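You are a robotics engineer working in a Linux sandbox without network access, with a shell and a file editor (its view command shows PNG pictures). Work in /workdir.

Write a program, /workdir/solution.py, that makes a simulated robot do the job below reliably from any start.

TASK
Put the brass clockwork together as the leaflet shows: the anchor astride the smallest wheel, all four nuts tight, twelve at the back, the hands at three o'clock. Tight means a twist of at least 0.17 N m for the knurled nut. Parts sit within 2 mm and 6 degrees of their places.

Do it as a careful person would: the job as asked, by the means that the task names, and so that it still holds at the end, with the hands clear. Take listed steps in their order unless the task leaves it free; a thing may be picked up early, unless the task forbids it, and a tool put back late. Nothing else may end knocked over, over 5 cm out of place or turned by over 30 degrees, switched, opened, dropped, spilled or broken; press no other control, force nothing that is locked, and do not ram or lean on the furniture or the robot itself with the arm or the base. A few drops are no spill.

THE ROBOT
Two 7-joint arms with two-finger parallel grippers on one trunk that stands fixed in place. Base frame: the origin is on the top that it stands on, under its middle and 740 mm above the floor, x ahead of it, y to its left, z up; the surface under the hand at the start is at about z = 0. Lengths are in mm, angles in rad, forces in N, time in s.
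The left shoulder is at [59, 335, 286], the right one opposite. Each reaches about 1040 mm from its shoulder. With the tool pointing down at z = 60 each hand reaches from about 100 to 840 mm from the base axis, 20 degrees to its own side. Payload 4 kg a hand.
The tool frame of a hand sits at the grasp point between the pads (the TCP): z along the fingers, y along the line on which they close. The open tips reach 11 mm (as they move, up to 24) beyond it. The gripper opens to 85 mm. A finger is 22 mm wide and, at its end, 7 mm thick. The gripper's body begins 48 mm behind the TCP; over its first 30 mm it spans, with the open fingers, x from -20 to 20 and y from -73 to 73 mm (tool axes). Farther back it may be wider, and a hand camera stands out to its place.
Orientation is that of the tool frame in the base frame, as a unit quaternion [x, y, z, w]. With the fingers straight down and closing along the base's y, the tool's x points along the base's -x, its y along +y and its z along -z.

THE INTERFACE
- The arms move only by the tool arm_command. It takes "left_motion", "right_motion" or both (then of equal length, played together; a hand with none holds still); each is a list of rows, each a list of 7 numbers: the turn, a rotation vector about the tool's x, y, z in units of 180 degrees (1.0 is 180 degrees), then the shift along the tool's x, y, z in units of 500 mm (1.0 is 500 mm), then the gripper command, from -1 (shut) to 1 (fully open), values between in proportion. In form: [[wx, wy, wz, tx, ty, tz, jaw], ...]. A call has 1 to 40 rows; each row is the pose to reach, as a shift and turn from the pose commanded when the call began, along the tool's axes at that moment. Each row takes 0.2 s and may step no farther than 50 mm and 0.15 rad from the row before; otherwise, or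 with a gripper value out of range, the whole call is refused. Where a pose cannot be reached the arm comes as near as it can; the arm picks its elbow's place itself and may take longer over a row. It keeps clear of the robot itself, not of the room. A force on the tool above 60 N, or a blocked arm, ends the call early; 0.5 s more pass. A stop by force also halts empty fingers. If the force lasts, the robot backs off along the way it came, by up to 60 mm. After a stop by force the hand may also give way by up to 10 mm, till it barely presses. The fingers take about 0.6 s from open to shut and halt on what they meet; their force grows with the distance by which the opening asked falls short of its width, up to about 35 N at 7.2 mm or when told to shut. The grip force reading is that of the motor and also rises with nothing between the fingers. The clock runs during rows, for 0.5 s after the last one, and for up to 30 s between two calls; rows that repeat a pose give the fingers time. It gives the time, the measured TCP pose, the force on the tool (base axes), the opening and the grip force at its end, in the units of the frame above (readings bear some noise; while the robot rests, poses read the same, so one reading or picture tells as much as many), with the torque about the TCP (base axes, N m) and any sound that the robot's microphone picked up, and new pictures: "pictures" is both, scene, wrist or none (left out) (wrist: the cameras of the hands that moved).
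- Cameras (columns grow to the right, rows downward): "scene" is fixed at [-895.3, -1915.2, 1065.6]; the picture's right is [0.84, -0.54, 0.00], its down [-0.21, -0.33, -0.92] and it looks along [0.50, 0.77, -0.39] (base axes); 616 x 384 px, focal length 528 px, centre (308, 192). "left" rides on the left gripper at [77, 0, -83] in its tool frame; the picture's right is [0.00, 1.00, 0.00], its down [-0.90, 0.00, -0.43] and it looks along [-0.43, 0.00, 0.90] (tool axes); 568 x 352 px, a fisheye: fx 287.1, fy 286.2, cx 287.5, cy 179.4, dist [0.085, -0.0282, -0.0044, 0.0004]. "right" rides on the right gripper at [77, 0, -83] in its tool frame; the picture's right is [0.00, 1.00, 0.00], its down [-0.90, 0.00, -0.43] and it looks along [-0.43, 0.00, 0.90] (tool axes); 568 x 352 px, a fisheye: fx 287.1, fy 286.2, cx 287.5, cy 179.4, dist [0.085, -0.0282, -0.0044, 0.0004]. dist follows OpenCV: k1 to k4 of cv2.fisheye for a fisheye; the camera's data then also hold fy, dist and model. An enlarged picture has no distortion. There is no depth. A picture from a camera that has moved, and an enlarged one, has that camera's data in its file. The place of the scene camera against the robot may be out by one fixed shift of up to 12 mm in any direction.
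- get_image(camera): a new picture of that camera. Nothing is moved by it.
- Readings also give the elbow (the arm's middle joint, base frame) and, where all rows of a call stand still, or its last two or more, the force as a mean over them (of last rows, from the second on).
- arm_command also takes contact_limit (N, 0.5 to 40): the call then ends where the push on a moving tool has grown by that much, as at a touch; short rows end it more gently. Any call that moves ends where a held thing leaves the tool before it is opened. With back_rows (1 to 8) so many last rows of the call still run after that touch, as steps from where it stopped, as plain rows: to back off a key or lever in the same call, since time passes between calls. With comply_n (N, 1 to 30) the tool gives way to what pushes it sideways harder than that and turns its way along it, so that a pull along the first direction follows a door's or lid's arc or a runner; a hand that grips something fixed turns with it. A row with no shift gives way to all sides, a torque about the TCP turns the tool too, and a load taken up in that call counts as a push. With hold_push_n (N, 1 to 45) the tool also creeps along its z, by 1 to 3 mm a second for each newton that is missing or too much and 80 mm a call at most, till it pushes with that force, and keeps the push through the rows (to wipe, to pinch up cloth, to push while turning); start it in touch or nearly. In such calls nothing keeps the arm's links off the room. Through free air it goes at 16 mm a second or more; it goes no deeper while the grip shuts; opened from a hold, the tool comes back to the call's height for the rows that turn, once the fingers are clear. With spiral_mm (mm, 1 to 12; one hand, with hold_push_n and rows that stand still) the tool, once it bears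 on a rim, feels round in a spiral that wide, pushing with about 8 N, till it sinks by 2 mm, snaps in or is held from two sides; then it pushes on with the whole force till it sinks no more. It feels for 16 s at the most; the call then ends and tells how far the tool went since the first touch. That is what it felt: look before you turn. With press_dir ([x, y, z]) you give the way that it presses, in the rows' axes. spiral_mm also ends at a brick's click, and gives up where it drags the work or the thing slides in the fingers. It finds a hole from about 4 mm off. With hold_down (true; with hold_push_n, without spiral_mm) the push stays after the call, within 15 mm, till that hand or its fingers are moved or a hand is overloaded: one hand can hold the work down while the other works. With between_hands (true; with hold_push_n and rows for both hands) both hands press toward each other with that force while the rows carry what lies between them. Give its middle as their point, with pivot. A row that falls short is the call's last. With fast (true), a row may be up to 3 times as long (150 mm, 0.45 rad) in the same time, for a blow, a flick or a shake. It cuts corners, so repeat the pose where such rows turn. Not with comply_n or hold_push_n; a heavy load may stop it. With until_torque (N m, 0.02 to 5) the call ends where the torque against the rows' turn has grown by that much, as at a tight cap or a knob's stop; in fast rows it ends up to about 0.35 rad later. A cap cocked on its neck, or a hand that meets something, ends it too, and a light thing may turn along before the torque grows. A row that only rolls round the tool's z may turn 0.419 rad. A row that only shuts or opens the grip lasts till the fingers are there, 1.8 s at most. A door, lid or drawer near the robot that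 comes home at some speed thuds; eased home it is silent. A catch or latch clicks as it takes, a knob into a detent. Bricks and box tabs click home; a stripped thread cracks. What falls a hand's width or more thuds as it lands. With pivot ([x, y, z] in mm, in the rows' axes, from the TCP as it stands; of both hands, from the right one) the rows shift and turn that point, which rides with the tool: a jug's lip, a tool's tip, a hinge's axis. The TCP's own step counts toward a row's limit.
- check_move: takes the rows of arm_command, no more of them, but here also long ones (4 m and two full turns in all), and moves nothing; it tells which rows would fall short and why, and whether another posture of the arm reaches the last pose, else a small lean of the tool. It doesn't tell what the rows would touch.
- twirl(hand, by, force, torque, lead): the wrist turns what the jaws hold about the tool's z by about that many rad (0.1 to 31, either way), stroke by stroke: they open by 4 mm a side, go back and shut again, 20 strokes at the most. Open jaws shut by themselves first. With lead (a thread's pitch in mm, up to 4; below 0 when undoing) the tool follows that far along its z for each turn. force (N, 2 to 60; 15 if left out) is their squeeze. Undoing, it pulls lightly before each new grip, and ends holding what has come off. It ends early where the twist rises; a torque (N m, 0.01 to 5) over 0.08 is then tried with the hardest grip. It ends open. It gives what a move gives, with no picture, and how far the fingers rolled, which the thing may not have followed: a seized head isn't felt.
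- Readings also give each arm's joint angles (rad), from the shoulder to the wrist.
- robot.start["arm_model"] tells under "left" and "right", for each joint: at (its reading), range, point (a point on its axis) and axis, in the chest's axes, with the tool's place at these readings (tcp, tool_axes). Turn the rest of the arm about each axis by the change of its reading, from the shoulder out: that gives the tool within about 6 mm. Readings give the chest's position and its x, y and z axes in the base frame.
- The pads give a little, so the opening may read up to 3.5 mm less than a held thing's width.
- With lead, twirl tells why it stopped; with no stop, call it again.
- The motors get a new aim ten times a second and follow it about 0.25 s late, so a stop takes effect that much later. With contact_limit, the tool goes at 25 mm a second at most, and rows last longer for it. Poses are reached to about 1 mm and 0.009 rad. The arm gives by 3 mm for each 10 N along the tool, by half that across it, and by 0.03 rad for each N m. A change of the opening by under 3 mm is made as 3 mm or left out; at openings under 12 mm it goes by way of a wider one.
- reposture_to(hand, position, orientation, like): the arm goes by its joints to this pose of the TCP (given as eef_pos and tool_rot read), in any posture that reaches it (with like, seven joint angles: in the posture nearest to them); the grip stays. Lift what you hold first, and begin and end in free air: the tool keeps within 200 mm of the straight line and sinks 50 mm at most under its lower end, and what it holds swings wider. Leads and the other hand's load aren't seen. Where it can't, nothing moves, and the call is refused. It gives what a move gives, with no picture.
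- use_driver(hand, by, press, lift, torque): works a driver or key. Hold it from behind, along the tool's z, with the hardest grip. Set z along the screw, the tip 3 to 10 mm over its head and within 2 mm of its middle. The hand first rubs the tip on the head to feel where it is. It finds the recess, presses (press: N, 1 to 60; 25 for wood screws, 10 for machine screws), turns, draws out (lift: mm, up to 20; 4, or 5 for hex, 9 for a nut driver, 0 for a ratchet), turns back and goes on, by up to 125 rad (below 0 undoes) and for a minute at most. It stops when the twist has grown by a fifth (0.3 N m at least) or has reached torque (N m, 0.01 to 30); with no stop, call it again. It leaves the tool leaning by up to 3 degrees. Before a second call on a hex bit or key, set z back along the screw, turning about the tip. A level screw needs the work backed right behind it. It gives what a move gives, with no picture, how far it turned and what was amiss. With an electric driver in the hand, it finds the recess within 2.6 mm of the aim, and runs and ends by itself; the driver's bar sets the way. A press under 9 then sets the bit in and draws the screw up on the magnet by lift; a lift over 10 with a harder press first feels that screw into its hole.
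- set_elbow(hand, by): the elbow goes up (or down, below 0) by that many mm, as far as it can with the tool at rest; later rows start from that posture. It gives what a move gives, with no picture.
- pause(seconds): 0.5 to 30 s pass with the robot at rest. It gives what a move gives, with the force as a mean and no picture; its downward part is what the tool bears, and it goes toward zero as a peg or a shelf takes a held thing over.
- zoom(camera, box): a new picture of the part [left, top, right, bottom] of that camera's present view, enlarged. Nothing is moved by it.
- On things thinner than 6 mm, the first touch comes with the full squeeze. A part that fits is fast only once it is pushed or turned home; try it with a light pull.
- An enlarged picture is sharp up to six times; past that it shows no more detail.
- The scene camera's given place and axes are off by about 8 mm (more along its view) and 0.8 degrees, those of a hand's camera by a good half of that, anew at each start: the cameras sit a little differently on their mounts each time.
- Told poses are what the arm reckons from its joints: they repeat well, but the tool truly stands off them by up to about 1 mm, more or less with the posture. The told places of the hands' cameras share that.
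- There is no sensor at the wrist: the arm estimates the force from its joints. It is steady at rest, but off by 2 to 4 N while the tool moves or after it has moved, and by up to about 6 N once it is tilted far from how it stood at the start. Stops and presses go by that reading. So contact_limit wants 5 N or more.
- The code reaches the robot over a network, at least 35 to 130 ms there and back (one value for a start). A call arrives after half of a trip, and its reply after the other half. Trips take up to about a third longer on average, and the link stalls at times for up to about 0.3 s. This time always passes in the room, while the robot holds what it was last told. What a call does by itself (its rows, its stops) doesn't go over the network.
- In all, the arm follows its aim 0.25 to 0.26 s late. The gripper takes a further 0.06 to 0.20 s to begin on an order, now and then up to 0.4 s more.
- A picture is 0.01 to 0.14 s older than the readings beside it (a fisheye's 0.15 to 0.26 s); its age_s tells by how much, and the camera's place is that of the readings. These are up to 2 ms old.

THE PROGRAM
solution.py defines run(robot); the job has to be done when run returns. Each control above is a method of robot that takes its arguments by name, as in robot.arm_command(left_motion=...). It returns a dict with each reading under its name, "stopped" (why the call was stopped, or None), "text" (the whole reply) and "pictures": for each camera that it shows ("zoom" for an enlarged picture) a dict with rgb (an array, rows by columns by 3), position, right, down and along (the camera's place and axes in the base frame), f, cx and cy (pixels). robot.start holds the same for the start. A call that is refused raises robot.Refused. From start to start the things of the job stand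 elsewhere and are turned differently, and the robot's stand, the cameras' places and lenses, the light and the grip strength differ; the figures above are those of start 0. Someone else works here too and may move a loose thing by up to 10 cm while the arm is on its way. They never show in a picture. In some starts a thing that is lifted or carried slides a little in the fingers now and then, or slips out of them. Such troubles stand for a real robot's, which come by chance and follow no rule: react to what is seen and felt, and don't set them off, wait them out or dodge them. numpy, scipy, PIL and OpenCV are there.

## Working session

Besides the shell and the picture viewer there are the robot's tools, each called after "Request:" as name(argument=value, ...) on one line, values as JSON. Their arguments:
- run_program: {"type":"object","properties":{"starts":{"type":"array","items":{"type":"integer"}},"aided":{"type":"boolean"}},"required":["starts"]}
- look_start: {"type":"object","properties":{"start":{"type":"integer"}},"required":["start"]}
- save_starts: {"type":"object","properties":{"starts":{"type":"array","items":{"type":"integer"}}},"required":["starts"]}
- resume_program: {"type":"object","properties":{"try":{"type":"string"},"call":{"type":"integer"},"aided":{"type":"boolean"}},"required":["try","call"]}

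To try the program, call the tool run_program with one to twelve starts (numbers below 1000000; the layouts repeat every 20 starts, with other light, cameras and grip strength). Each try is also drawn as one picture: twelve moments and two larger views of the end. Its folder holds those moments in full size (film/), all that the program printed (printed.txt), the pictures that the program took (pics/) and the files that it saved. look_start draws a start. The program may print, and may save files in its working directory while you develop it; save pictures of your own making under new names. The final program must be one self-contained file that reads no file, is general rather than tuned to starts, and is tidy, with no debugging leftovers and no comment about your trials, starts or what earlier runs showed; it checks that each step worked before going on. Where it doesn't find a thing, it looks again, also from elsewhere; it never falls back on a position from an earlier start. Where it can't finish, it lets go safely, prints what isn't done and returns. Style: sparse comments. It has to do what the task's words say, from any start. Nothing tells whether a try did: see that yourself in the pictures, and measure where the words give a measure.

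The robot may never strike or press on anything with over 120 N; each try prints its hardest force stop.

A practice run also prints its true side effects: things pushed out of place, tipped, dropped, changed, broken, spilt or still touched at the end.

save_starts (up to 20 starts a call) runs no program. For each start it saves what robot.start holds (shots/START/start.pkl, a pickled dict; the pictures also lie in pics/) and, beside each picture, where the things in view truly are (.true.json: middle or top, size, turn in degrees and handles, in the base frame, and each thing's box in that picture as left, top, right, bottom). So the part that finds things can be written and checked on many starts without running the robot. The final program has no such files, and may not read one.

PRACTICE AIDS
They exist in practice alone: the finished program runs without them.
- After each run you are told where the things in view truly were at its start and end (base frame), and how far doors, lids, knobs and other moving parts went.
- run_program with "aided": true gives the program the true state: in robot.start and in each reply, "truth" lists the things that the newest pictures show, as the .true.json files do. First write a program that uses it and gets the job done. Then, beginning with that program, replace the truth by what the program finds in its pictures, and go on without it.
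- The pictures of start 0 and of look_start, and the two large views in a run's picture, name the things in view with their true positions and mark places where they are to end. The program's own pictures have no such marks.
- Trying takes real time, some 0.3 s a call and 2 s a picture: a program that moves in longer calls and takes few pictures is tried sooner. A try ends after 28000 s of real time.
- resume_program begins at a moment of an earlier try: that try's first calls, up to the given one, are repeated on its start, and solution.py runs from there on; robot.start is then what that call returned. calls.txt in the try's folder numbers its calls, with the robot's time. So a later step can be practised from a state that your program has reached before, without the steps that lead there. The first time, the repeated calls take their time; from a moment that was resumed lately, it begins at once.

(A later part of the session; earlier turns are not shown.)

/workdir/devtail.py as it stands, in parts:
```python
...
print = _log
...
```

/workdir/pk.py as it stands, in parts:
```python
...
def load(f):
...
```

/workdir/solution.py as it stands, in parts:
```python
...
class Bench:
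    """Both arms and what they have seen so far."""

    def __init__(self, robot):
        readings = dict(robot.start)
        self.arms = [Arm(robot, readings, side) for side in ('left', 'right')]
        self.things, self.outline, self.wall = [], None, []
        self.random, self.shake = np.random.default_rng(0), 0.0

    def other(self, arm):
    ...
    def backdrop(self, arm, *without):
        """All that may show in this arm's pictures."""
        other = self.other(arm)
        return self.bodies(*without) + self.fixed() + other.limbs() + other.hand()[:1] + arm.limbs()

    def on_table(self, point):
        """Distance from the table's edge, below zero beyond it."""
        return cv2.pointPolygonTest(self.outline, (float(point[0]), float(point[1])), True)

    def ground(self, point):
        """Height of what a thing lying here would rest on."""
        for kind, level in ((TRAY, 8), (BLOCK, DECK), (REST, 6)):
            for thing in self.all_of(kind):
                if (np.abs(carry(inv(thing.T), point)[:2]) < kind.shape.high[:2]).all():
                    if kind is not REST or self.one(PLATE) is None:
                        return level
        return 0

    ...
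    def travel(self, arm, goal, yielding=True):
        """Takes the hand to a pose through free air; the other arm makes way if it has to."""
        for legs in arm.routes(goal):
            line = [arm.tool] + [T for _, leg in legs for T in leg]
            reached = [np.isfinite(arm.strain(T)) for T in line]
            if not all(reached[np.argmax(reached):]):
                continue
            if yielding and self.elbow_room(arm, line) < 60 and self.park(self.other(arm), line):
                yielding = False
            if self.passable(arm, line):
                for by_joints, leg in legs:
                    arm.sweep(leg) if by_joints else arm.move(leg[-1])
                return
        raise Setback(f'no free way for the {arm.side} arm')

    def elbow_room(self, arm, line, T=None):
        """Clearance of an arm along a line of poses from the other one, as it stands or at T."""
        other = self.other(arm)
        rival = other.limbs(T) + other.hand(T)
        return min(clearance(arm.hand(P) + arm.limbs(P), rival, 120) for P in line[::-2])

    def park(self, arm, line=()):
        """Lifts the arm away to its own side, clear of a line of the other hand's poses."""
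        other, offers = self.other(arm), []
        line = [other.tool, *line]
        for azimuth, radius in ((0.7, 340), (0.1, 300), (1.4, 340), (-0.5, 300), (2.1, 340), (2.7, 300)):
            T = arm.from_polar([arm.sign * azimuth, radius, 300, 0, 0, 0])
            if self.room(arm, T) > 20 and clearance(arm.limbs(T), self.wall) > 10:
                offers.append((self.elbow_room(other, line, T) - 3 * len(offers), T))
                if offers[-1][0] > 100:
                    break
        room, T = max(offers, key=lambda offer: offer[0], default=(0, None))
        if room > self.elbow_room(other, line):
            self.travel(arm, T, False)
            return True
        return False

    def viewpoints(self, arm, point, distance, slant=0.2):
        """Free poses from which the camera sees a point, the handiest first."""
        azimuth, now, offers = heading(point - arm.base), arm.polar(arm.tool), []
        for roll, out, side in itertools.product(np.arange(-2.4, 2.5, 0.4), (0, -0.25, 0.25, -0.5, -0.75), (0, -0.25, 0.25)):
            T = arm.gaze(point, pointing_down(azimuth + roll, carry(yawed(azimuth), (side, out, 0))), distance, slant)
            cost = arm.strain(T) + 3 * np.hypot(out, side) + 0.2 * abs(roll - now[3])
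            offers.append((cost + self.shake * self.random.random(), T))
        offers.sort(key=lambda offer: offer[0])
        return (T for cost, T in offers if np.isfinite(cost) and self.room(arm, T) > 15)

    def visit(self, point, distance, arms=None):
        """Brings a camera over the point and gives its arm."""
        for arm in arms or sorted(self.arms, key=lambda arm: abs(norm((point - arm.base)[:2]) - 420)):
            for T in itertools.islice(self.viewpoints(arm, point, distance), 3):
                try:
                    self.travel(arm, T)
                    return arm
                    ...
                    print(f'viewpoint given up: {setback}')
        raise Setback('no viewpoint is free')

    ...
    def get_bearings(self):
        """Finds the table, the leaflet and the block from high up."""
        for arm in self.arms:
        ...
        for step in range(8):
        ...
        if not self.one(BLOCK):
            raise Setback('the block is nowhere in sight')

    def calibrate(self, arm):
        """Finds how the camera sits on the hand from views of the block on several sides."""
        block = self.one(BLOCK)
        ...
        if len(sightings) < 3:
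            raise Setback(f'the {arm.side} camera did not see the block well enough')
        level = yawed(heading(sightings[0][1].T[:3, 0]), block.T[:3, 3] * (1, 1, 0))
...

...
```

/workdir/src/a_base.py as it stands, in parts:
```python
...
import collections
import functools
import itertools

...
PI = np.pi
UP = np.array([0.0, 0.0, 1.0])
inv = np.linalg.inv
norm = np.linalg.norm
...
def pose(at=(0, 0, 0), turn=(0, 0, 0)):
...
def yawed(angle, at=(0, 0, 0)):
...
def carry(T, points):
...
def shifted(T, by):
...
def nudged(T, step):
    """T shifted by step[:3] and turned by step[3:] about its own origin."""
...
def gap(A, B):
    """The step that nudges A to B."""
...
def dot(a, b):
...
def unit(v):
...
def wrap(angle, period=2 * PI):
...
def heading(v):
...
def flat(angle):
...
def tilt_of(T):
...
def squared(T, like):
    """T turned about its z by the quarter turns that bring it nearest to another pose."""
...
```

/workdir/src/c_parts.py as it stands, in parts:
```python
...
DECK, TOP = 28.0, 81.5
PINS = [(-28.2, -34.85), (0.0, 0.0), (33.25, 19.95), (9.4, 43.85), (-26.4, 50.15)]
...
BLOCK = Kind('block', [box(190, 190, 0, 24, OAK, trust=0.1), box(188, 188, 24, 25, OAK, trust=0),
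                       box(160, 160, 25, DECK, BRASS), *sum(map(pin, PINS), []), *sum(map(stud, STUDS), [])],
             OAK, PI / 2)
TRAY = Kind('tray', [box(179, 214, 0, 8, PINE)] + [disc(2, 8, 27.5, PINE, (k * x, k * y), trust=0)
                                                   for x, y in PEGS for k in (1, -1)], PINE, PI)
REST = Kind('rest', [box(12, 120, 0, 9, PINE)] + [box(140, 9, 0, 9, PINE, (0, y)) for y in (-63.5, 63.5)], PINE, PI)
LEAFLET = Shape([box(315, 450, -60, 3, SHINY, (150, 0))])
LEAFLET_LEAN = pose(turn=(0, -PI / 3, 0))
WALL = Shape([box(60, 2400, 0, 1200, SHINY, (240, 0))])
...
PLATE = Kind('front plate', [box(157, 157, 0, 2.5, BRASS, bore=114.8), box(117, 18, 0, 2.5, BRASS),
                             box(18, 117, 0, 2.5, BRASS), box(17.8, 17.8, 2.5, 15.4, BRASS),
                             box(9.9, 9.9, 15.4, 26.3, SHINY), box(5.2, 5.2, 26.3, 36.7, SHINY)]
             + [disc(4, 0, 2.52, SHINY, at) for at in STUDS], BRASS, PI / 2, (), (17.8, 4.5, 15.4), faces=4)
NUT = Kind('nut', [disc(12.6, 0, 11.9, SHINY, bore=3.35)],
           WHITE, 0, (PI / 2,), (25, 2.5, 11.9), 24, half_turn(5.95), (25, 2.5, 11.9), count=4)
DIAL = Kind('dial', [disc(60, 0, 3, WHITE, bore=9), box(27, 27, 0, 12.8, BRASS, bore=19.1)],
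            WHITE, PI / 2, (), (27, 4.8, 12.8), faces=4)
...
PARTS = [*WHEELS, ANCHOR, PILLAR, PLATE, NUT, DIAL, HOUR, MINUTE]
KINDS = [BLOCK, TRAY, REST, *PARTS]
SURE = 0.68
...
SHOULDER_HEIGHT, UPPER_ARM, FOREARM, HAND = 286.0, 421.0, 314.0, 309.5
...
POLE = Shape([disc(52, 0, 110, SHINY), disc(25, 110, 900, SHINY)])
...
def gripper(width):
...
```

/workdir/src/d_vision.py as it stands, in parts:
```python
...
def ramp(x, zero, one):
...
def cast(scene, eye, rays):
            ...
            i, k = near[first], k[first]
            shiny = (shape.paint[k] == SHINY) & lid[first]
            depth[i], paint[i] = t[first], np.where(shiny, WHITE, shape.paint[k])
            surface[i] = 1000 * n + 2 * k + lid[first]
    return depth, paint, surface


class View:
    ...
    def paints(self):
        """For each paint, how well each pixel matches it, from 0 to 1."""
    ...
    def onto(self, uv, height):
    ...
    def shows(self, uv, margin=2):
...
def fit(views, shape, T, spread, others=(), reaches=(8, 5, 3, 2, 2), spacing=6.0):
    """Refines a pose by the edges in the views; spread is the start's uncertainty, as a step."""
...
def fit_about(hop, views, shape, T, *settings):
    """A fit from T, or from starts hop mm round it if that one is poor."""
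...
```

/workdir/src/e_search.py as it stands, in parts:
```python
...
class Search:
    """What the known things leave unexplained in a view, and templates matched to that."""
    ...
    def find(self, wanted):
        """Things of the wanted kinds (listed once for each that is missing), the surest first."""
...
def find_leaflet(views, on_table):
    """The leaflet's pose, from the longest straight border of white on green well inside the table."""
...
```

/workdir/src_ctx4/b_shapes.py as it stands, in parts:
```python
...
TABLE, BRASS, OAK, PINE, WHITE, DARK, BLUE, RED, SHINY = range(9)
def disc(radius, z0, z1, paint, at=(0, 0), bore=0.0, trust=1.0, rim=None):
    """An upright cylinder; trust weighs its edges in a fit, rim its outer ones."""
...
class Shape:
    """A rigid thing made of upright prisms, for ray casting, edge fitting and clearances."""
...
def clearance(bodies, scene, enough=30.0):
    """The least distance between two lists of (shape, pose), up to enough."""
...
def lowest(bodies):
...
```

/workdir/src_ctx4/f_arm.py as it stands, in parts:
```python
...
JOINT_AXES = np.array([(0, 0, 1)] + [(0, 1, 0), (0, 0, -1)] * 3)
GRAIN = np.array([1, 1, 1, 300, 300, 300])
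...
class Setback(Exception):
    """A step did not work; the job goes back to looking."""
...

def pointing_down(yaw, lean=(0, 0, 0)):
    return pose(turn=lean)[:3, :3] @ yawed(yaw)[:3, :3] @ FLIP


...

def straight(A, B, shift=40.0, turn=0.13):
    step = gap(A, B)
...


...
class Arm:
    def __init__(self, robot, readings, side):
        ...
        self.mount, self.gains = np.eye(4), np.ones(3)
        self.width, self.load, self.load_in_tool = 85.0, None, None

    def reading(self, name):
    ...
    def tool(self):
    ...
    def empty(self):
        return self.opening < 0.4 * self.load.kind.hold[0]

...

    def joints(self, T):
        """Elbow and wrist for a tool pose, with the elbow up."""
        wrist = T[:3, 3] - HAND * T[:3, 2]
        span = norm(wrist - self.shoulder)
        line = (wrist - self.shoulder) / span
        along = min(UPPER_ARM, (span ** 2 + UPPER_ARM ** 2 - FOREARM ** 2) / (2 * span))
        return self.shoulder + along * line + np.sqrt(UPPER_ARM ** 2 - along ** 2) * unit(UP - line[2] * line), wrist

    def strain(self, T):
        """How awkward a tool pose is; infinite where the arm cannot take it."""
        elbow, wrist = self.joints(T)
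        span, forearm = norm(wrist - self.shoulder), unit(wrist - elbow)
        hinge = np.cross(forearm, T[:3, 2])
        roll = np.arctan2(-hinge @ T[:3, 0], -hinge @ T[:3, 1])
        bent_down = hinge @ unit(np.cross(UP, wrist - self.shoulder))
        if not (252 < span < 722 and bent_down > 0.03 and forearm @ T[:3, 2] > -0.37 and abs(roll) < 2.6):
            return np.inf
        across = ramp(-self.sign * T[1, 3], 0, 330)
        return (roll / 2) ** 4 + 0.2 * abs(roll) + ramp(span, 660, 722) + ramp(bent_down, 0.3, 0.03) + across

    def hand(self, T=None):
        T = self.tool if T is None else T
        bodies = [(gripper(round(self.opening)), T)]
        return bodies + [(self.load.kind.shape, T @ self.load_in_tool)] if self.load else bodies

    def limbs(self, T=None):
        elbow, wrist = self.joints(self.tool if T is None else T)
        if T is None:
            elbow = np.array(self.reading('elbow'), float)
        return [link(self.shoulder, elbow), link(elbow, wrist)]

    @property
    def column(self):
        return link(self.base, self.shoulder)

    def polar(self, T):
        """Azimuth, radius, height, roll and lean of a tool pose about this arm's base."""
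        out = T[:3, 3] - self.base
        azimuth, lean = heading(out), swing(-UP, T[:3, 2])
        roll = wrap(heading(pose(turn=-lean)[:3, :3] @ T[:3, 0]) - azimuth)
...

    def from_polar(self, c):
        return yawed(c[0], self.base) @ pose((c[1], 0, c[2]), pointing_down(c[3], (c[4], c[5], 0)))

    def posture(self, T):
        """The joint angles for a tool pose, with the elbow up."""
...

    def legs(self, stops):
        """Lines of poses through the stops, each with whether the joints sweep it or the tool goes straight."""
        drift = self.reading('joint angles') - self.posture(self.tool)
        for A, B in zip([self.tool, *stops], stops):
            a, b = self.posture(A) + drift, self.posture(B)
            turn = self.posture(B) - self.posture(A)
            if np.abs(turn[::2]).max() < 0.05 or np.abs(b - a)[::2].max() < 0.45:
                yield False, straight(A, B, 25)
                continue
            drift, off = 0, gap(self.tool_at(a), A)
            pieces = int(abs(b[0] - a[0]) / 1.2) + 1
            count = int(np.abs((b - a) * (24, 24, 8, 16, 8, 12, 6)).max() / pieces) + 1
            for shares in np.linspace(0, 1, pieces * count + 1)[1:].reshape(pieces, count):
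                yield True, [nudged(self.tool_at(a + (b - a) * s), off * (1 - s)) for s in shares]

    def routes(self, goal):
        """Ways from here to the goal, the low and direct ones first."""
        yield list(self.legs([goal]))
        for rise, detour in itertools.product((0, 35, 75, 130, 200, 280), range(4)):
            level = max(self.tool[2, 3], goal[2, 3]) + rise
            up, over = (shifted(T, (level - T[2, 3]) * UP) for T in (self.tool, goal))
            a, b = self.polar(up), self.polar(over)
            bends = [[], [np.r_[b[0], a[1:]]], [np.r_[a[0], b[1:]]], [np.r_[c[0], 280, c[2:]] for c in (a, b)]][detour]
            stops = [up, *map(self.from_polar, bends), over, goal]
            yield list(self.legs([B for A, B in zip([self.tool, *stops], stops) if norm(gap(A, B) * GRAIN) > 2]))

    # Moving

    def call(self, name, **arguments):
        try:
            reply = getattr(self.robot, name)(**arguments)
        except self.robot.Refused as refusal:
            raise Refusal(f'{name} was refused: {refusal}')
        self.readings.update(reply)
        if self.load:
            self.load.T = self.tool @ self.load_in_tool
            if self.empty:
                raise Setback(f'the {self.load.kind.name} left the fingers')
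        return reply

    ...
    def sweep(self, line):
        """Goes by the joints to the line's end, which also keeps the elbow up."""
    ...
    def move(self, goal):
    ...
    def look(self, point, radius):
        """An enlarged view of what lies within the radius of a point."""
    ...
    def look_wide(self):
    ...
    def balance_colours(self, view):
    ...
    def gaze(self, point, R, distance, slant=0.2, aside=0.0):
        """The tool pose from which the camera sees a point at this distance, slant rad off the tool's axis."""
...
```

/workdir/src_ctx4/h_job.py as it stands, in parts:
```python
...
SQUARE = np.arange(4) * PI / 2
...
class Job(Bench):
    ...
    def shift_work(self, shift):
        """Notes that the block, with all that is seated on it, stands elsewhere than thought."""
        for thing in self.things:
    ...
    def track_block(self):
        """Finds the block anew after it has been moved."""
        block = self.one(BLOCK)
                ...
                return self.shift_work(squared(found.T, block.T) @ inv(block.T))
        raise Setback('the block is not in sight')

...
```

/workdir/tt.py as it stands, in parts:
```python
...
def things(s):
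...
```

View /workdir/v/a.png

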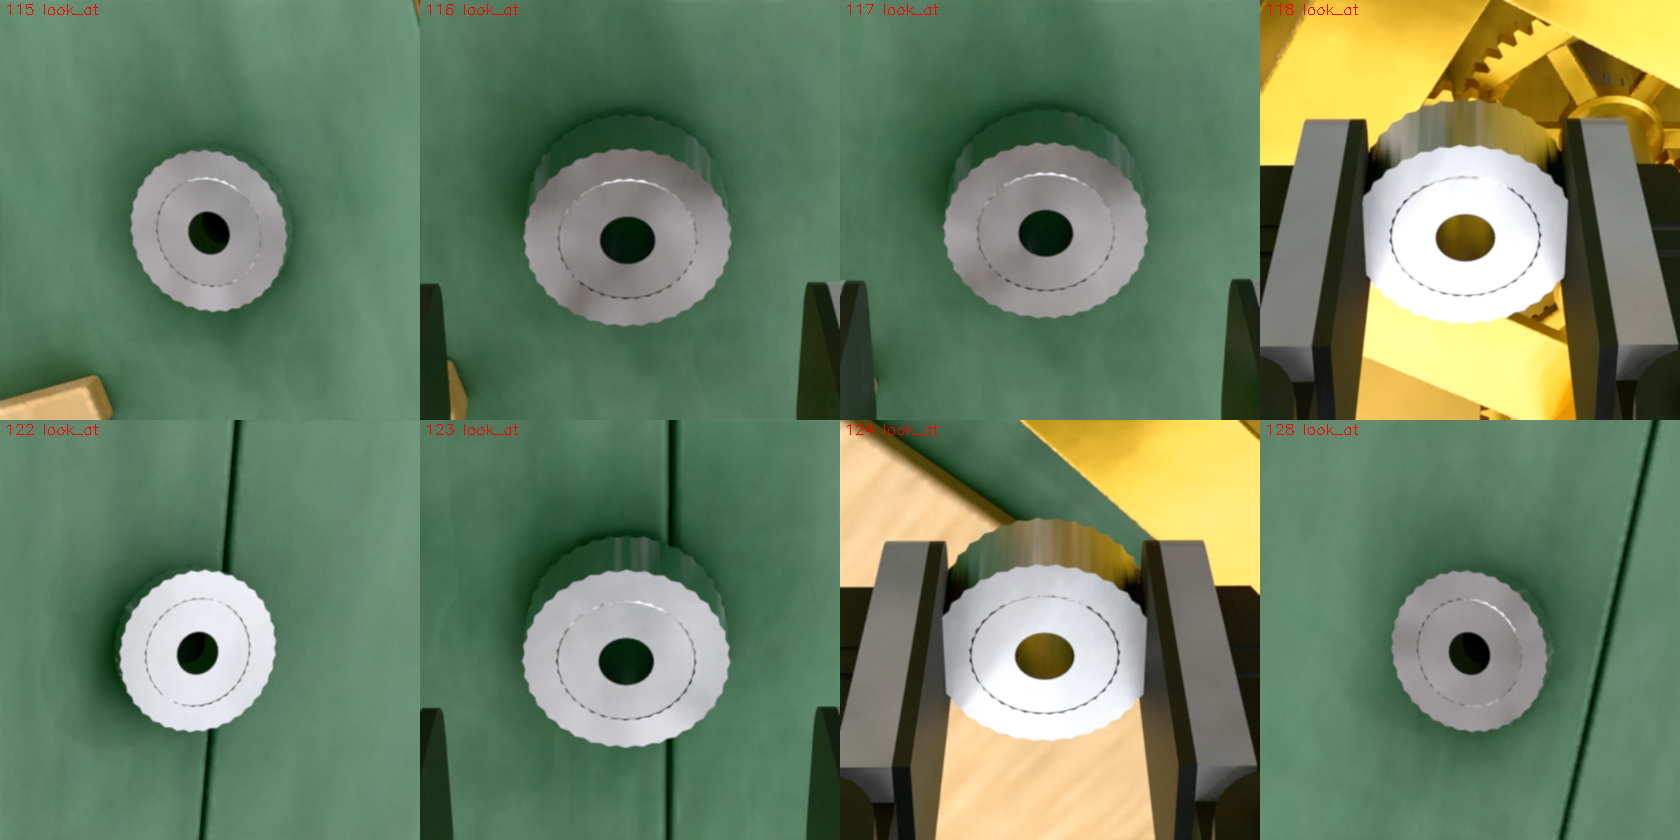

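```bash
cd /workdir && python - <<'EOF'
def sub(f, a, b):
    s = open(f).read()
    assert s.count(a) == 1, (f, a, s.count(a))
    open(f, 'w').write(s.replace(a, b))
sub('src/d_vision.py', '''            shiny = (shape.paint[k] == SHINY) & lid[first]
            depth[i], paint[i] = t[first], np.where(shiny, WHITE, shape.paint[k])
''', '''            skyward = lid[first] != (shape is NUT.shape and abs(T[2, 2]) < 0.5)
            depth[i], paint[i] = t[first], np.where((shape.paint[k] == SHINY) & skyward, WHITE, shape.paint[k])
''')
sub('src/c_parts.py', "disc(12.6, 0, 11.9, SHINY, bore=3.35)", "disc(12.7, 0, 11.9, SHINY, bore=3.35, rim=0.5)")
sub('src/a_base.py', '''def straight(''', '''def straight(''') if False else None
f = 'src/f_arm.py'
sub(f, '''def pointing_down(''', '''class Slip(Setback):
    """What was held has left the fingers."""


def pointing_down(''')
sub(f, '''        self.width, self.load, self.load_in_tool = 85.0, None, None
''', '''        self.width, self.load, self.load_in_tool, self.load_width = 85.0, None, None, 0.0
''')
sub(f, '''self.opening < 0.4 * self.load.kind.hold[0]''', '''self.opening < 0.4 * self.load_width''')
s = open(f).read()
a, b = s.index('    def joints(self, T):'), s.index('    def hand(self, T=None):')
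s = s[:a] + '''    def joints(self, T):
        """Elbow and wrist for tool poses, with the elbow up."""
        wrist = T[..., :3, 3] - HAND * T[..., :3, 2]
        span, line = norm(wrist - self.shoulder, axis=-1, keepdims=True), unit(wrist - self.shoulder)
        along = np.clip((span ** 2 + UPPER_ARM ** 2 - FOREARM ** 2) / (2 * span), 0, UPPER_ARM)
        return self.shoulder + along * line + np.sqrt(UPPER_ARM ** 2 - along ** 2) * unit(UP - line[..., 2:] * line), wrist

    def posture(self, T):
        """The joint angles for tool poses, with the elbow up."""
        elbow, wrist = self.joints(T)
        azimuth, forearm = heading(wrist - self.shoulder), unit(wrist - elbow)
        upper, fore = (np.arctan2(dot(v, flat(azimuth)), v[..., 2]) for v in (elbow - self.shoulder, forearm))
        side = flat(azimuth + PI / 2)
        R = np.stack([np.cross(side, forearm), side, forearm], -2) @ (T @ yawed(PI))[..., :3, :3]
        twist, roll = heading(R[..., 2]), heading(R[..., 2, :] * (-1, 1, 0))
        return self.mirror * np.stack([azimuth, upper, 0 * roll, wrap(fore - upper), -twist, tilt_of(R), -roll], -1)

    def tool_at(self, angles):
        T = pose(self.shoulder)
        for angle, axis, length in zip(angles * self.mirror, JOINT_AXES, (0, UPPER_ARM, 0, FOREARM, 0, HAND, 0)):
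            T = T @ pose(turn=angle * axis) @ pose(length * UP)
        return T @ yawed(PI)

    def strain(self, T):
        """How awkward tool poses are; infinite where the arm cannot take them."""
        T = np.asarray(T)
        azimuth, _, _, _, twist, hinge, roll = np.moveaxis(np.abs(self.posture(T)), -1, 0)
        out = self.joints(T)[1] - self.shoulder
        span = norm(out, axis=-1)
        within = ((252 < span) & (span < 722) & (norm(out[..., :2], axis=-1) > 140) & (azimuth < 2.9)
                  & (twist < 2.2) & (0.08 < hinge) & (hinge < 1.95) & (roll < 2.6))
        cost = ((roll / 2) ** 4 + 0.2 * roll + (twist / 1.7) ** 4 + ramp(span, 660, 722) + ramp(hinge, 0.3, 0.05)
                + ramp(-self.sign * T[..., 1, 3], 0, 330))
        return np.where(within, cost, np.inf)

    def reaches(self, T):
        return np.isfinite(self.strain(T)).all()

''' + s[b:]
a, b = s.index('    def posture(self, T):', s.index('    def from_polar')), s.index('    # Moving')
s = s[:a] + '''    def legs(self, stops):
        """Lines of poses through the stops, each with whether the joints sweep it or the tool goes straight."""
        drift = self.reading('joint angles') - self.posture(self.tool)
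        for A, B in zip([self.tool, *stops], stops):
            a, b = self.posture(A) + drift, self.posture(B)
            plain = np.abs(b - self.posture(A))[::2].max() < 0.05 or np.abs(b - a)[::2].max() < 0.45
            if plain and (self.reaches(straight(A, B, 25)) or not self.reaches(A)):
                yield False, straight(A, B, 25)
                continue
            drift, off = 0, gap(self.tool_at(a), A)
            pieces = int(abs(b[0] - a[0]) / 1.2) + 1
            count = int(np.abs((b - a) * (24, 24, 8, 16, 8, 12, 6)).max() / pieces) + 1
            for shares in np.linspace(0, 1, pieces * count + 1)[1:].reshape(pieces, count):
                yield True, [nudged(self.tool_at(a + (b - a) * s), off * (1 - s)) for s in shares]

    def detours(self, goal, random):
        """Stops on the way to the goal, the low and direct ways first."""
        yield []
        for rise in (0, 35, 75, 130, 200, 280):
            level = max(self.tool[2, 3], goal[2, 3]) + rise
            up, over = (shifted(T, (level - T[2, 3]) * UP) for T in (self.tool, goal))
            a, b = self.polar(up), self.polar(over)
            for bends in ([], [np.r_[b[0], a[1:]]], [np.r_[a[0], b[1:]]], [np.r_[c[0], 280, c[2:]] for c in (a, b)]):
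                yield [up, *map(self.from_polar, bends), over]
        for _ in range(60):
            up, over = (T @ pose((0, 0, -random.choice((0, 40, 90)))) for T in (self.tool, goal))
            a, b = self.polar(up), self.polar(over)
            via = a + (b - a) * random.random(6)
            via[1:3], via[4:] = random.uniform((250, 170), (560, 450)), 0
            yield [up, self.from_polar(via), over]

    def routes(self, goal, random):
        for stops in self.detours(goal, random):
            stops = [B for A, B in zip([self.tool, *stops], stops) if norm(gap(A, B) * GRAIN) > 2]
            stops = [T for T in stops if norm(gap(T, goal) * GRAIN) > 2] + [goal]
            if self.reaches(stops):
                yield list(self.legs(stops))

''' + s[b:]
open(f, 'w').write(s)
sub(f, "gripper(round(self.opening))", "gripper(self.opening)")
sub(f, "raise Setback(f'the {self.load.kind.name} left the fingers')", "raise Slip(f'the {self.load.kind.name} left the fingers')")
EOF
cat > src/g_bench.py <<'EOF'


# ---------------------------------------------------------------- knowing the bench and getting about on it

class Bench:
    """Both arms and what they have seen so far."""

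    def __init__(self, robot):
        self.readings = dict(robot.start)
        self.arms = [Arm(robot, self.readings, side) for side in ('left', 'right')]
        self.things, self.outline, self.wall = [], None, []
        self.random, self.shake = np.random.default_rng(0), 0.0

    def other(self, arm):
        return self.arms[arm is self.arms[0]]

    def all_of(self, kind):
        return [thing for thing in self.things if thing.kind is kind]

    def one(self, kind):
        return next(iter(self.all_of(kind)), None)

    def wanted(self, kinds):
        """The kinds, once for each thing that has not been made out for sure."""
        return [kind for kind in kinds for _ in range(kind.count - sum(t.score >= SURE for t in self.all_of(kind)))]

    def bodies(self, *without):
        return [thing.body for thing in self.things if thing not in without]

    def fixed(self, without=None):
        return [(POLE, np.eye(4))] + [arm.column for arm in self.arms if arm is not without] + self.wall

    def backdrop(self, arm, *without):
        """All that may show in this arm's pictures."""
        other = self.other(arm)
        return self.bodies(*without) + self.fixed() + other.limbs() + other.hand()[:1] + arm.limbs()

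    def on_table(self, point):
        """Distance from the table's edge, below zero beyond it."""
        return cv2.pointPolygonTest(self.outline, (float(point[0]), float(point[1])), True)

    def ground(self, point):
        """Height of what a thing lying here would rest on."""
        plate = self.one(PLATE)
        supports = [(plate, TOP)] if plate and plate.seated else []
        supports += [(self.one(TRAY), 8), (self.one(BLOCK), DECK)]
        supports += [(self.one(REST), 6)] if self.wanted([PLATE]) else []
        for thing, level in supports:
            if thing and (np.abs(carry(inv(thing.T), point)[:2]) < thing.kind.shape.high[:2]).all():
                return level
        return 0

    # Moving

    def room(self, arm, T):
        """Clearance of the arm at a pose, less a reserve towards the tall things."""
        hand = arm.hand(T)
        return min(clearance(hand, self.bodies(arm.load)), clearance(hand, self.fixed(), 40) - 10,
                   clearance(arm.limbs(T), self.fixed(arm)))

    def elbow_room(self, arm, line, T=None):
        """Clearance of an arm along a line of poses from the other one, as it stands or at T."""
        other = self.other(arm)
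        rival = other.limbs(T) + other.hand(T)
        return min(clearance(arm.hand(P) + arm.limbs(P), rival, 120) for P in line[::-2])

    def passable(self, arm, line):
        floor = min(70, lowest(arm.hand(line[0])), lowest(arm.hand(line[-1]))) - 3
        needed = min(10, self.room(arm, line[0]) - 1, self.room(arm, line[-1]) - 1)
        return (all(lowest(arm.hand(T)) > floor for T in line[1:])
                and all(self.room(arm, T) > needed for T in line[1:]))

    def travel(self, arm, goal, yielding=True):
        """Takes the hand to a pose through free air; the other arm makes way if it has to."""
        for legs in arm.routes(goal, self.random):
            line = [arm.tool] + [T for _, leg in legs for T in leg]
            if not self.passable(arm, line):
                continue
            if yielding and self.make_way(arm, line):
                yielding = False
            if self.elbow_room(arm, line) > min(12, self.elbow_room(arm, line[:1]) - 1):
                for by_joints, leg in legs:
                    arm.sweep(leg) if by_joints else arm.move(leg[-1])
                return
        raise Setback(f'no free way for the {arm.side} arm')

    def make_way(self, arm, line):
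        return self.elbow_room(arm, line) < 60 and self.park(self.other(arm), line)

    def park(self, arm, line=()):
        """Lifts the arm away to its own side, clear of a line of the other hand's poses."""
        other, offers = self.other(arm), []
        line = [other.tool, *line]
        for azimuth, radius in ((0.7, 340), (0.1, 300), (1.4, 340), (-0.5, 300), (2.1, 340), (2.7, 300)):
            T = arm.from_polar([arm.sign * azimuth, radius, 300, 0, 0, 0])
            if self.room(arm, T) > 20:
                offers.append((self.elbow_room(other, line, T) - 3 * len(offers), T))
                if offers[-1][0] > 100:
                    break
        for room, T in sorted(offers, key=lambda offer: -offer[0]):
            if room > self.elbow_room(other, line):
                with contextlib.suppress(Setback):
                    self.travel(arm, T, False)
                    return True
        return False

    def withdraw(self, arm, least=0):
        """Lifts the hand straight up until it is clear of everything."""
        T = arm.tool
        for rise in range(0, 160, 8):
            above = shifted(arm.tool, rise * UP)
            if rise > 64 and not arm.reaches(above):
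                break
            T = above
            if rise >= least and lowest(arm.hand(T)) > 60 and clearance(arm.hand(T), self.bodies(arm.load)) > 10:
                break
        if T[2, 3] > arm.tool[2, 3] + 1:
            arm.move(T)

    def viewpoints(self, arm, point, distance):
        """Free poses from which the camera sees a point, the handiest first."""
        azimuth, now = heading(point - arm.base), arm.polar(arm.tool)
        ways = np.array(list(itertools.product(np.arange(-2.4, 2.5, 0.4), (0, -0.25, 0.25), (0, -0.25, 0.25, -0.5, -0.75))))
        poses = [arm.gaze(point, pointing_down(azimuth + roll, carry(yawed(azimuth), (side, out, 0))), distance)
                 for roll, side, out in ways]
        costs = arm.strain(poses) + 3 * norm(ways[:, 1:], axis=1) + 0.2 * np.abs(ways[:, 0] - now[3])
        costs += self.shake * self.random.random(len(costs))
        return (poses[k] for k in np.argsort(costs) if np.isfinite(costs[k]) and self.room(arm, poses[k]) > 15)

    def visit(self, point, distance):
        """Brings the camera of a free hand over the point and gives its arm."""
        for arm in sorted(self.arms, key=lambda arm: (arm.load is not None, abs(norm((point - arm.base)[:2]) - 420))):
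            for T in itertools.islice(self.viewpoints(arm, point, distance), 3):
                try:
                    self.travel(arm, T)
                    return arm
                except Slip:
                    raise
                except Setback as setback:
                    print(f'Viewpoint given up: {setback}')
        raise Setback('no viewpoint is free')

    # Looking

    def discover(self, arm, view, kinds=KINDS):
        """Brings the loose things up to date with a view and adds the missing ones that it shows."""
        for thing in self.things:
            if thing.kind is BLOCK or thing.seated or any(thing is arm.load for arm in self.arms):
                continue
            others = self.backdrop(arm, thing)
            presence = view.presence(*thing.body, others)
            if presence is None:
                continue
            found = fit([view], *thing.body, (2, 2, 0.1, 1e-3, 1e-3, 0.03 if thing.kind.period else 1e-3), others, (5, 3, 2))
            if presence < 0.2:
                thing.score = 0
            elif found.share > 0.5 and thing.score >= SURE:
                thing.T = found.T
            elif thing.kind in PARTS:
                thing.score = 0.8 * min(thing.score, SURE)
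        if self.wanted(kinds):
            doubtful = [thing for thing in self.things if thing.score < SURE]
            search = Search(view, self.backdrop(arm, *doubtful), self.ground, self.on_table)
            for group in ((BLOCK,), (TRAY, PLATE, DIAL), (REST,), PARTS):
                for thing in search.find(self.wanted([kind for kind in group if kind in kinds])):
                    self.admit(thing)
        self.things = [thing for thing in self.things if thing.score > 0.35]

    def admit(self, new):
        """Takes in a find unless better ones leave no room for it."""
        if new.kind not in PARTS:
            new.score = 1.0
        rivals = [old for old in self.things if old.score < SURE and norm(old.middle - new.middle) < 20]
        if any(old.score > new.score for old in rivals):
            return
        for old in rivals:
            self.things.remove(old)
            if old.kind is new.kind:
                old.T, old.score, old.oriented = new.T, new.score, new.oriented
                new = old
        self.things.append(new)
        if len(self.all_of(new.kind)) > new.kind.count:
            self.things.remove(min(self.all_of(new.kind), key=lambda thing: thing.score))

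    def widen_outline(self, view):
        """Grows the table's outline by the large green patches of a view."""
        green = ((view.paints[..., TABLE] > 0.8) & view.downward).astype(np.uint8)
        green = cv2.morphologyEx(cv2.morphologyEx(green, cv2.MORPH_OPEN, np.ones((3, 3))), cv2.MORPH_CLOSE, np.ones((5, 5)))
        patches = cv2.findContours(green, cv2.RETR_EXTERNAL, cv2.CHAIN_APPROX_NONE)[0]
        points = [view.onto(patch[:, 0].astype(float), 0)[:, :2] for patch in patches if cv2.contourArea(patch) > 2500]
        if self.outline is not None:
            points.append(self.outline[:, 0])
        if points:
            self.outline = cv2.convexHull(np.vstack(points).astype(np.float32))

    def get_bearings(self):
        """Finds the table, the leaflet and the block from high up."""
        for arm in self.arms:
            arm.balance_colours(arm.look_wide())
        for step in range(8):
            views = [(arm, arm.look_wide()) for arm in self.arms]
            for arm, view in views:
                self.widen_outline(view)
            foot = None if self.wall else find_leaflet([view for _, view in views], self.on_table)
            if foot is not None:
                self.wall = [(LEAFLET, foot @ LEAFLET_LEAN), (WALL, foot)]
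            for arm, view in views:
                self.discover(arm, view, [BLOCK])
            if self.wall and self.one(BLOCK):
                return
            for arm in self.arms:
                azimuth = arm.sign * (-0.35, -0.1)[step % 2]
                with contextlib.suppress(Setback):
                    self.travel(arm, arm.from_polar([azimuth, 300 + 40 * step, 380, arm.sign * (step % 4 - 1.5), 0, 0]))
        if not self.one(BLOCK):
            raise Setback('the block is nowhere in sight')

    def fit_block(self, arm, view):
        """Fits the bare block, also which way round it stands."""
        block = self.one(BLOCK)
        settings = (6, 6, 6, 0.02, 0.02, 0.03), self.backdrop(arm, block)
        found = fit_about(12, [view], *block.body, *settings, (20, 14, 8, 5, 3, 2, 2))
        pins = Shape(sum(map(pin, PINS), []))
        turns = [found.T @ yawed(turn) for turn in SQUARE]
        shares = [fit([view], pins, T, (1, 1, 1, 1e-3, 1e-3, 1e-3), settings[1], (4, 2)).share for T in turns]
        return fit([view], BLOCK.shape, turns[np.argmax(shares)], *settings, (5, 3, 2, 2))

    def calibrate(self, arm):
        """Finds how the camera sits on the hand from views of the block on several sides."""
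        block = self.one(BLOCK)
        offers, taken, sightings = list(itertools.islice(self.viewpoints(arm, block.middle, 290), 90)), [], []
        for _ in range(6 if offers else 0):
            taken.append(max(offers, key=lambda T: min((norm(gap(T, P)[3:] * (2, 2, 1)) for P in taken), default=0)))
        taken.sort(key=lambda T: -arm.polar(T)[3] * arm.polar(arm.tool)[3])
        for T, distance in zip(taken, itertools.cycle((310, 215))):
            nearer = arm.gaze(block.middle, T[:3, :3], distance)
            try:
                self.travel(arm, nearer if arm.reaches(nearer) and self.room(arm, nearer) > 15 else T)
            except Setback:
                continue
            view = arm.look(block.middle, 135)
            found = self.fit_block(arm, view)
            print(f'calibrate {arm.side} share {found.share:.2f}', gap(block.T, found.T) * (1, 1, 1, 1e3, 1e3, 1e3))  # dev
            if found.share > 0.55:
                sightings.append((view.camera @ inv(arm.mount), inv(view.camera) @ found.T, found.info))
                arm.mount, block.T, miss = solve_mount(sightings)
        if len(sightings) < 4 or miss > 8:
            raise Setback(f'the {arm.side} camera did not see the block well enough')
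        print(arm.side, gap(np.eye(4), arm.mount) * [1, 1, 1, 1e3, 1e3, 1e3], miss)  # dev

    def survey(self, kinds, shift=0.0):
        """Looks over the table patch by patch until all things of these kinds are made out."""
        spots = [np.array([x + shift, y + shift, 0]) for x in (130, 430, 760) for y in (-560, -200, 160, 480)]
        spots = [spot for spot in spots if self.on_table(spot) > -60]
        spots.sort(key=lambda spot: (norm(spot - self.one(BLOCK).middle) > 420, spot[1] < 0, spot[0]))
        for spot in spots:
            if not self.wanted(kinds):
                return
            with contextlib.suppress(Setback):
                arm = self.visit(spot, 430)
                view = arm.look(spot, 265)
                self.widen_outline(view)
                self.discover(arm, view)

    def search_near(self, point, kinds):
        """Looks for wanted things round a point, from two sides if need be."""
        for distance in (260, 340):
            if self.wanted(kinds):
                arm = self.visit(point + self.random.normal(0, 15, 3) * (1, 1, 0), distance)
                self.discover(arm, arm.look(point, 0.6 * distance))

    def shift_work(self, shift):
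        """Notes that the block, with all that is seated on it, stands elsewhere than thought."""
        for thing in self.things:
            if thing.seated or thing.kind is BLOCK:
                thing.T = shift @ thing.T

    def track_block(self):
        """Finds the block anew after it has been moved."""
        block = self.one(BLOCK)
        work = [block] + [thing for thing in self.things if thing.seated]
        for distance in (380, 430, 330):
            spot = block.middle + self.random.normal(0, 20, 3) * (1, 1, 0)
            arm = self.visit(spot, distance)
            search = Search(arm.look(spot, 245), self.backdrop(arm, *work), lambda point: 0, self.on_table)
            for found in search.find([BLOCK]):
                return self.shift_work(squared(found.T, block.T) @ inv(block.T))
        raise Setback('the block is not in sight')
EOF
python - <<'EOF'
def sub(f, a, b):
    s = open(f).read()
    assert s.count(a) == 1, (f, a, s.count(a))
    open(f, 'w').write(s.replace(a, b))
sub('/workdir/src/a_base.py', 'import functools\n', 'import contextlib\nimport functools\n')
sub('/workdir/src/a_base.py', '''inv = np.linalg.inv''', '''ROUND, SQUARE = np.arange(24) * PI / 12, np.arange(4) * PI / 2
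inv = np.linalg.inv''')
s = open('/workdir/src/d_vision.py').read()
s += '''

def solve_mount(sightings):
    """A camera's offset from its told pose, the block's pose and the worst misfit.

    Each sighting is the told pose, the block's pose in the camera's frame, and its information matrix.
    """
    told, seen, _ = sightings[-1]
    level = yawed(heading((told @ seen)[:3, 0]), (told @ seen)[:3, 3] * (1, 1, 0))
    noise = np.diag(np.square([0.3, 0.3, 0.3, 0.0015, 0.0015, 0.0015]))
    weights = [np.linalg.cholesky(inv(inv(info + 1e-6 * np.eye(6)) + noise)).T for _, _, info in sightings]

    def misfit(x):
        mount, block = pose(x[:3], x[3:6]), nudged(level, x[6:])
        errors = [weight @ gap(block, told @ mount @ seen) for (told, seen, _), weight in zip(sightings, weights)]
        return np.concatenate([x / (4, 4, 4, 0.015, 0.015, 0.015, 30, 30, 0.4, 0.001, 0.001, 0.1), *errors])

    x = least_squares(misfit, np.zeros(12), loss='soft_l1', f_scale=2, x_scale=[1, 1, 1, 0.003, 0.003, 0.003] * 2).x
    return pose(x[:3], x[3:6]), nudged(level, x[6:]), np.abs(misfit(x)).max()
'''
open('/workdir/src/d_vision.py', 'w').write(s)
EOF
grep -h -E " (left|right) \[" runs/020*/log.txt | grep -v "\[v" | cut -c14-120
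```

```text
left [ 1.44 -4.32  7.06  3.54 -4.93 -2.53] 1.9711548273609982
right [-4.71  3.34 -7.97 -6.09  3.39  0.05] 2.6321798400621055
left [-0.05 -2.71 -3.3   2.33  5.22  1.76] 1.502869898128078
right [-3.48  4.32  3.89 -3.97 -7.22  7.14] 3.690933091513753
left [-1.89  3.61  0.71  1.75 -5.78 -1.78] 1.4674675531494392
right [-3.45  0.75  3.13 -0.94 -3.31  6.5 ] 1.6695871533431845
left [-1.43 -0.59 -1.76 -1.05  3.75  9.94] 1.854290235543762
right [-4.66  0.86  1.87 -4.91 -4.08 -1.17] 2.833662896034109
left [ 2.59 -5.13 -4.14 -5.23  6.72 -0.77] 1.9069449347950542
right [-1.86 -3.56  1.36  0.88 -5.98 -6.24] 1.9697743495336755
left [-1.05  3.57 -4.53  0.53 -4.94 -9.19] 4.1525451804832585
right [-3.45  0.04 -1.12 -0.71  7.53  5.68] 1.6670706305667178
left [-1.84  0.75  8.75 -2.47 -7.69  2.87] 3.10036907575926
right [ 2.46 -1.84 -4.46 -6.06 -3.97 -2.23] 2.797037221650634
left [-5.7   5.26  6.99 -6.32 -7.28 -1.46] 1.7485998833355627
right [  0.08   1.12 -12.25   6.15   5.51  -2.59] 3.0637001324320776
left [-0.09 -0.5  -3.77  2.33  5.61  6.24] 2.2414462232313217
right [ 1.76 -0.04  0.79  0.9   2.52 -5.86] 2.022779743024079
left [ 0.97 -4.12  5.09 -7.96 -1.46 -0.35] 1.7648030596499487
right [-3.07  2.73  5.33 -1.68 -2.29 -1.41] 1.894686259685102
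left [ 3.73 -0.88  5.87  3.06 -3.79 -0.9 ] 2.150397191037819
right [-4.57  0.43 -7.8  -1.56  1.45 -1.24] 1.9506413251784696
left [ 3.06 -1.77  2.52 -2.34  8.52 -4.26] 2.238076776407805
right [ 1.26 -6.56 -5.43  1.11 -2.9  -5.48] 3.4414663077493888
```

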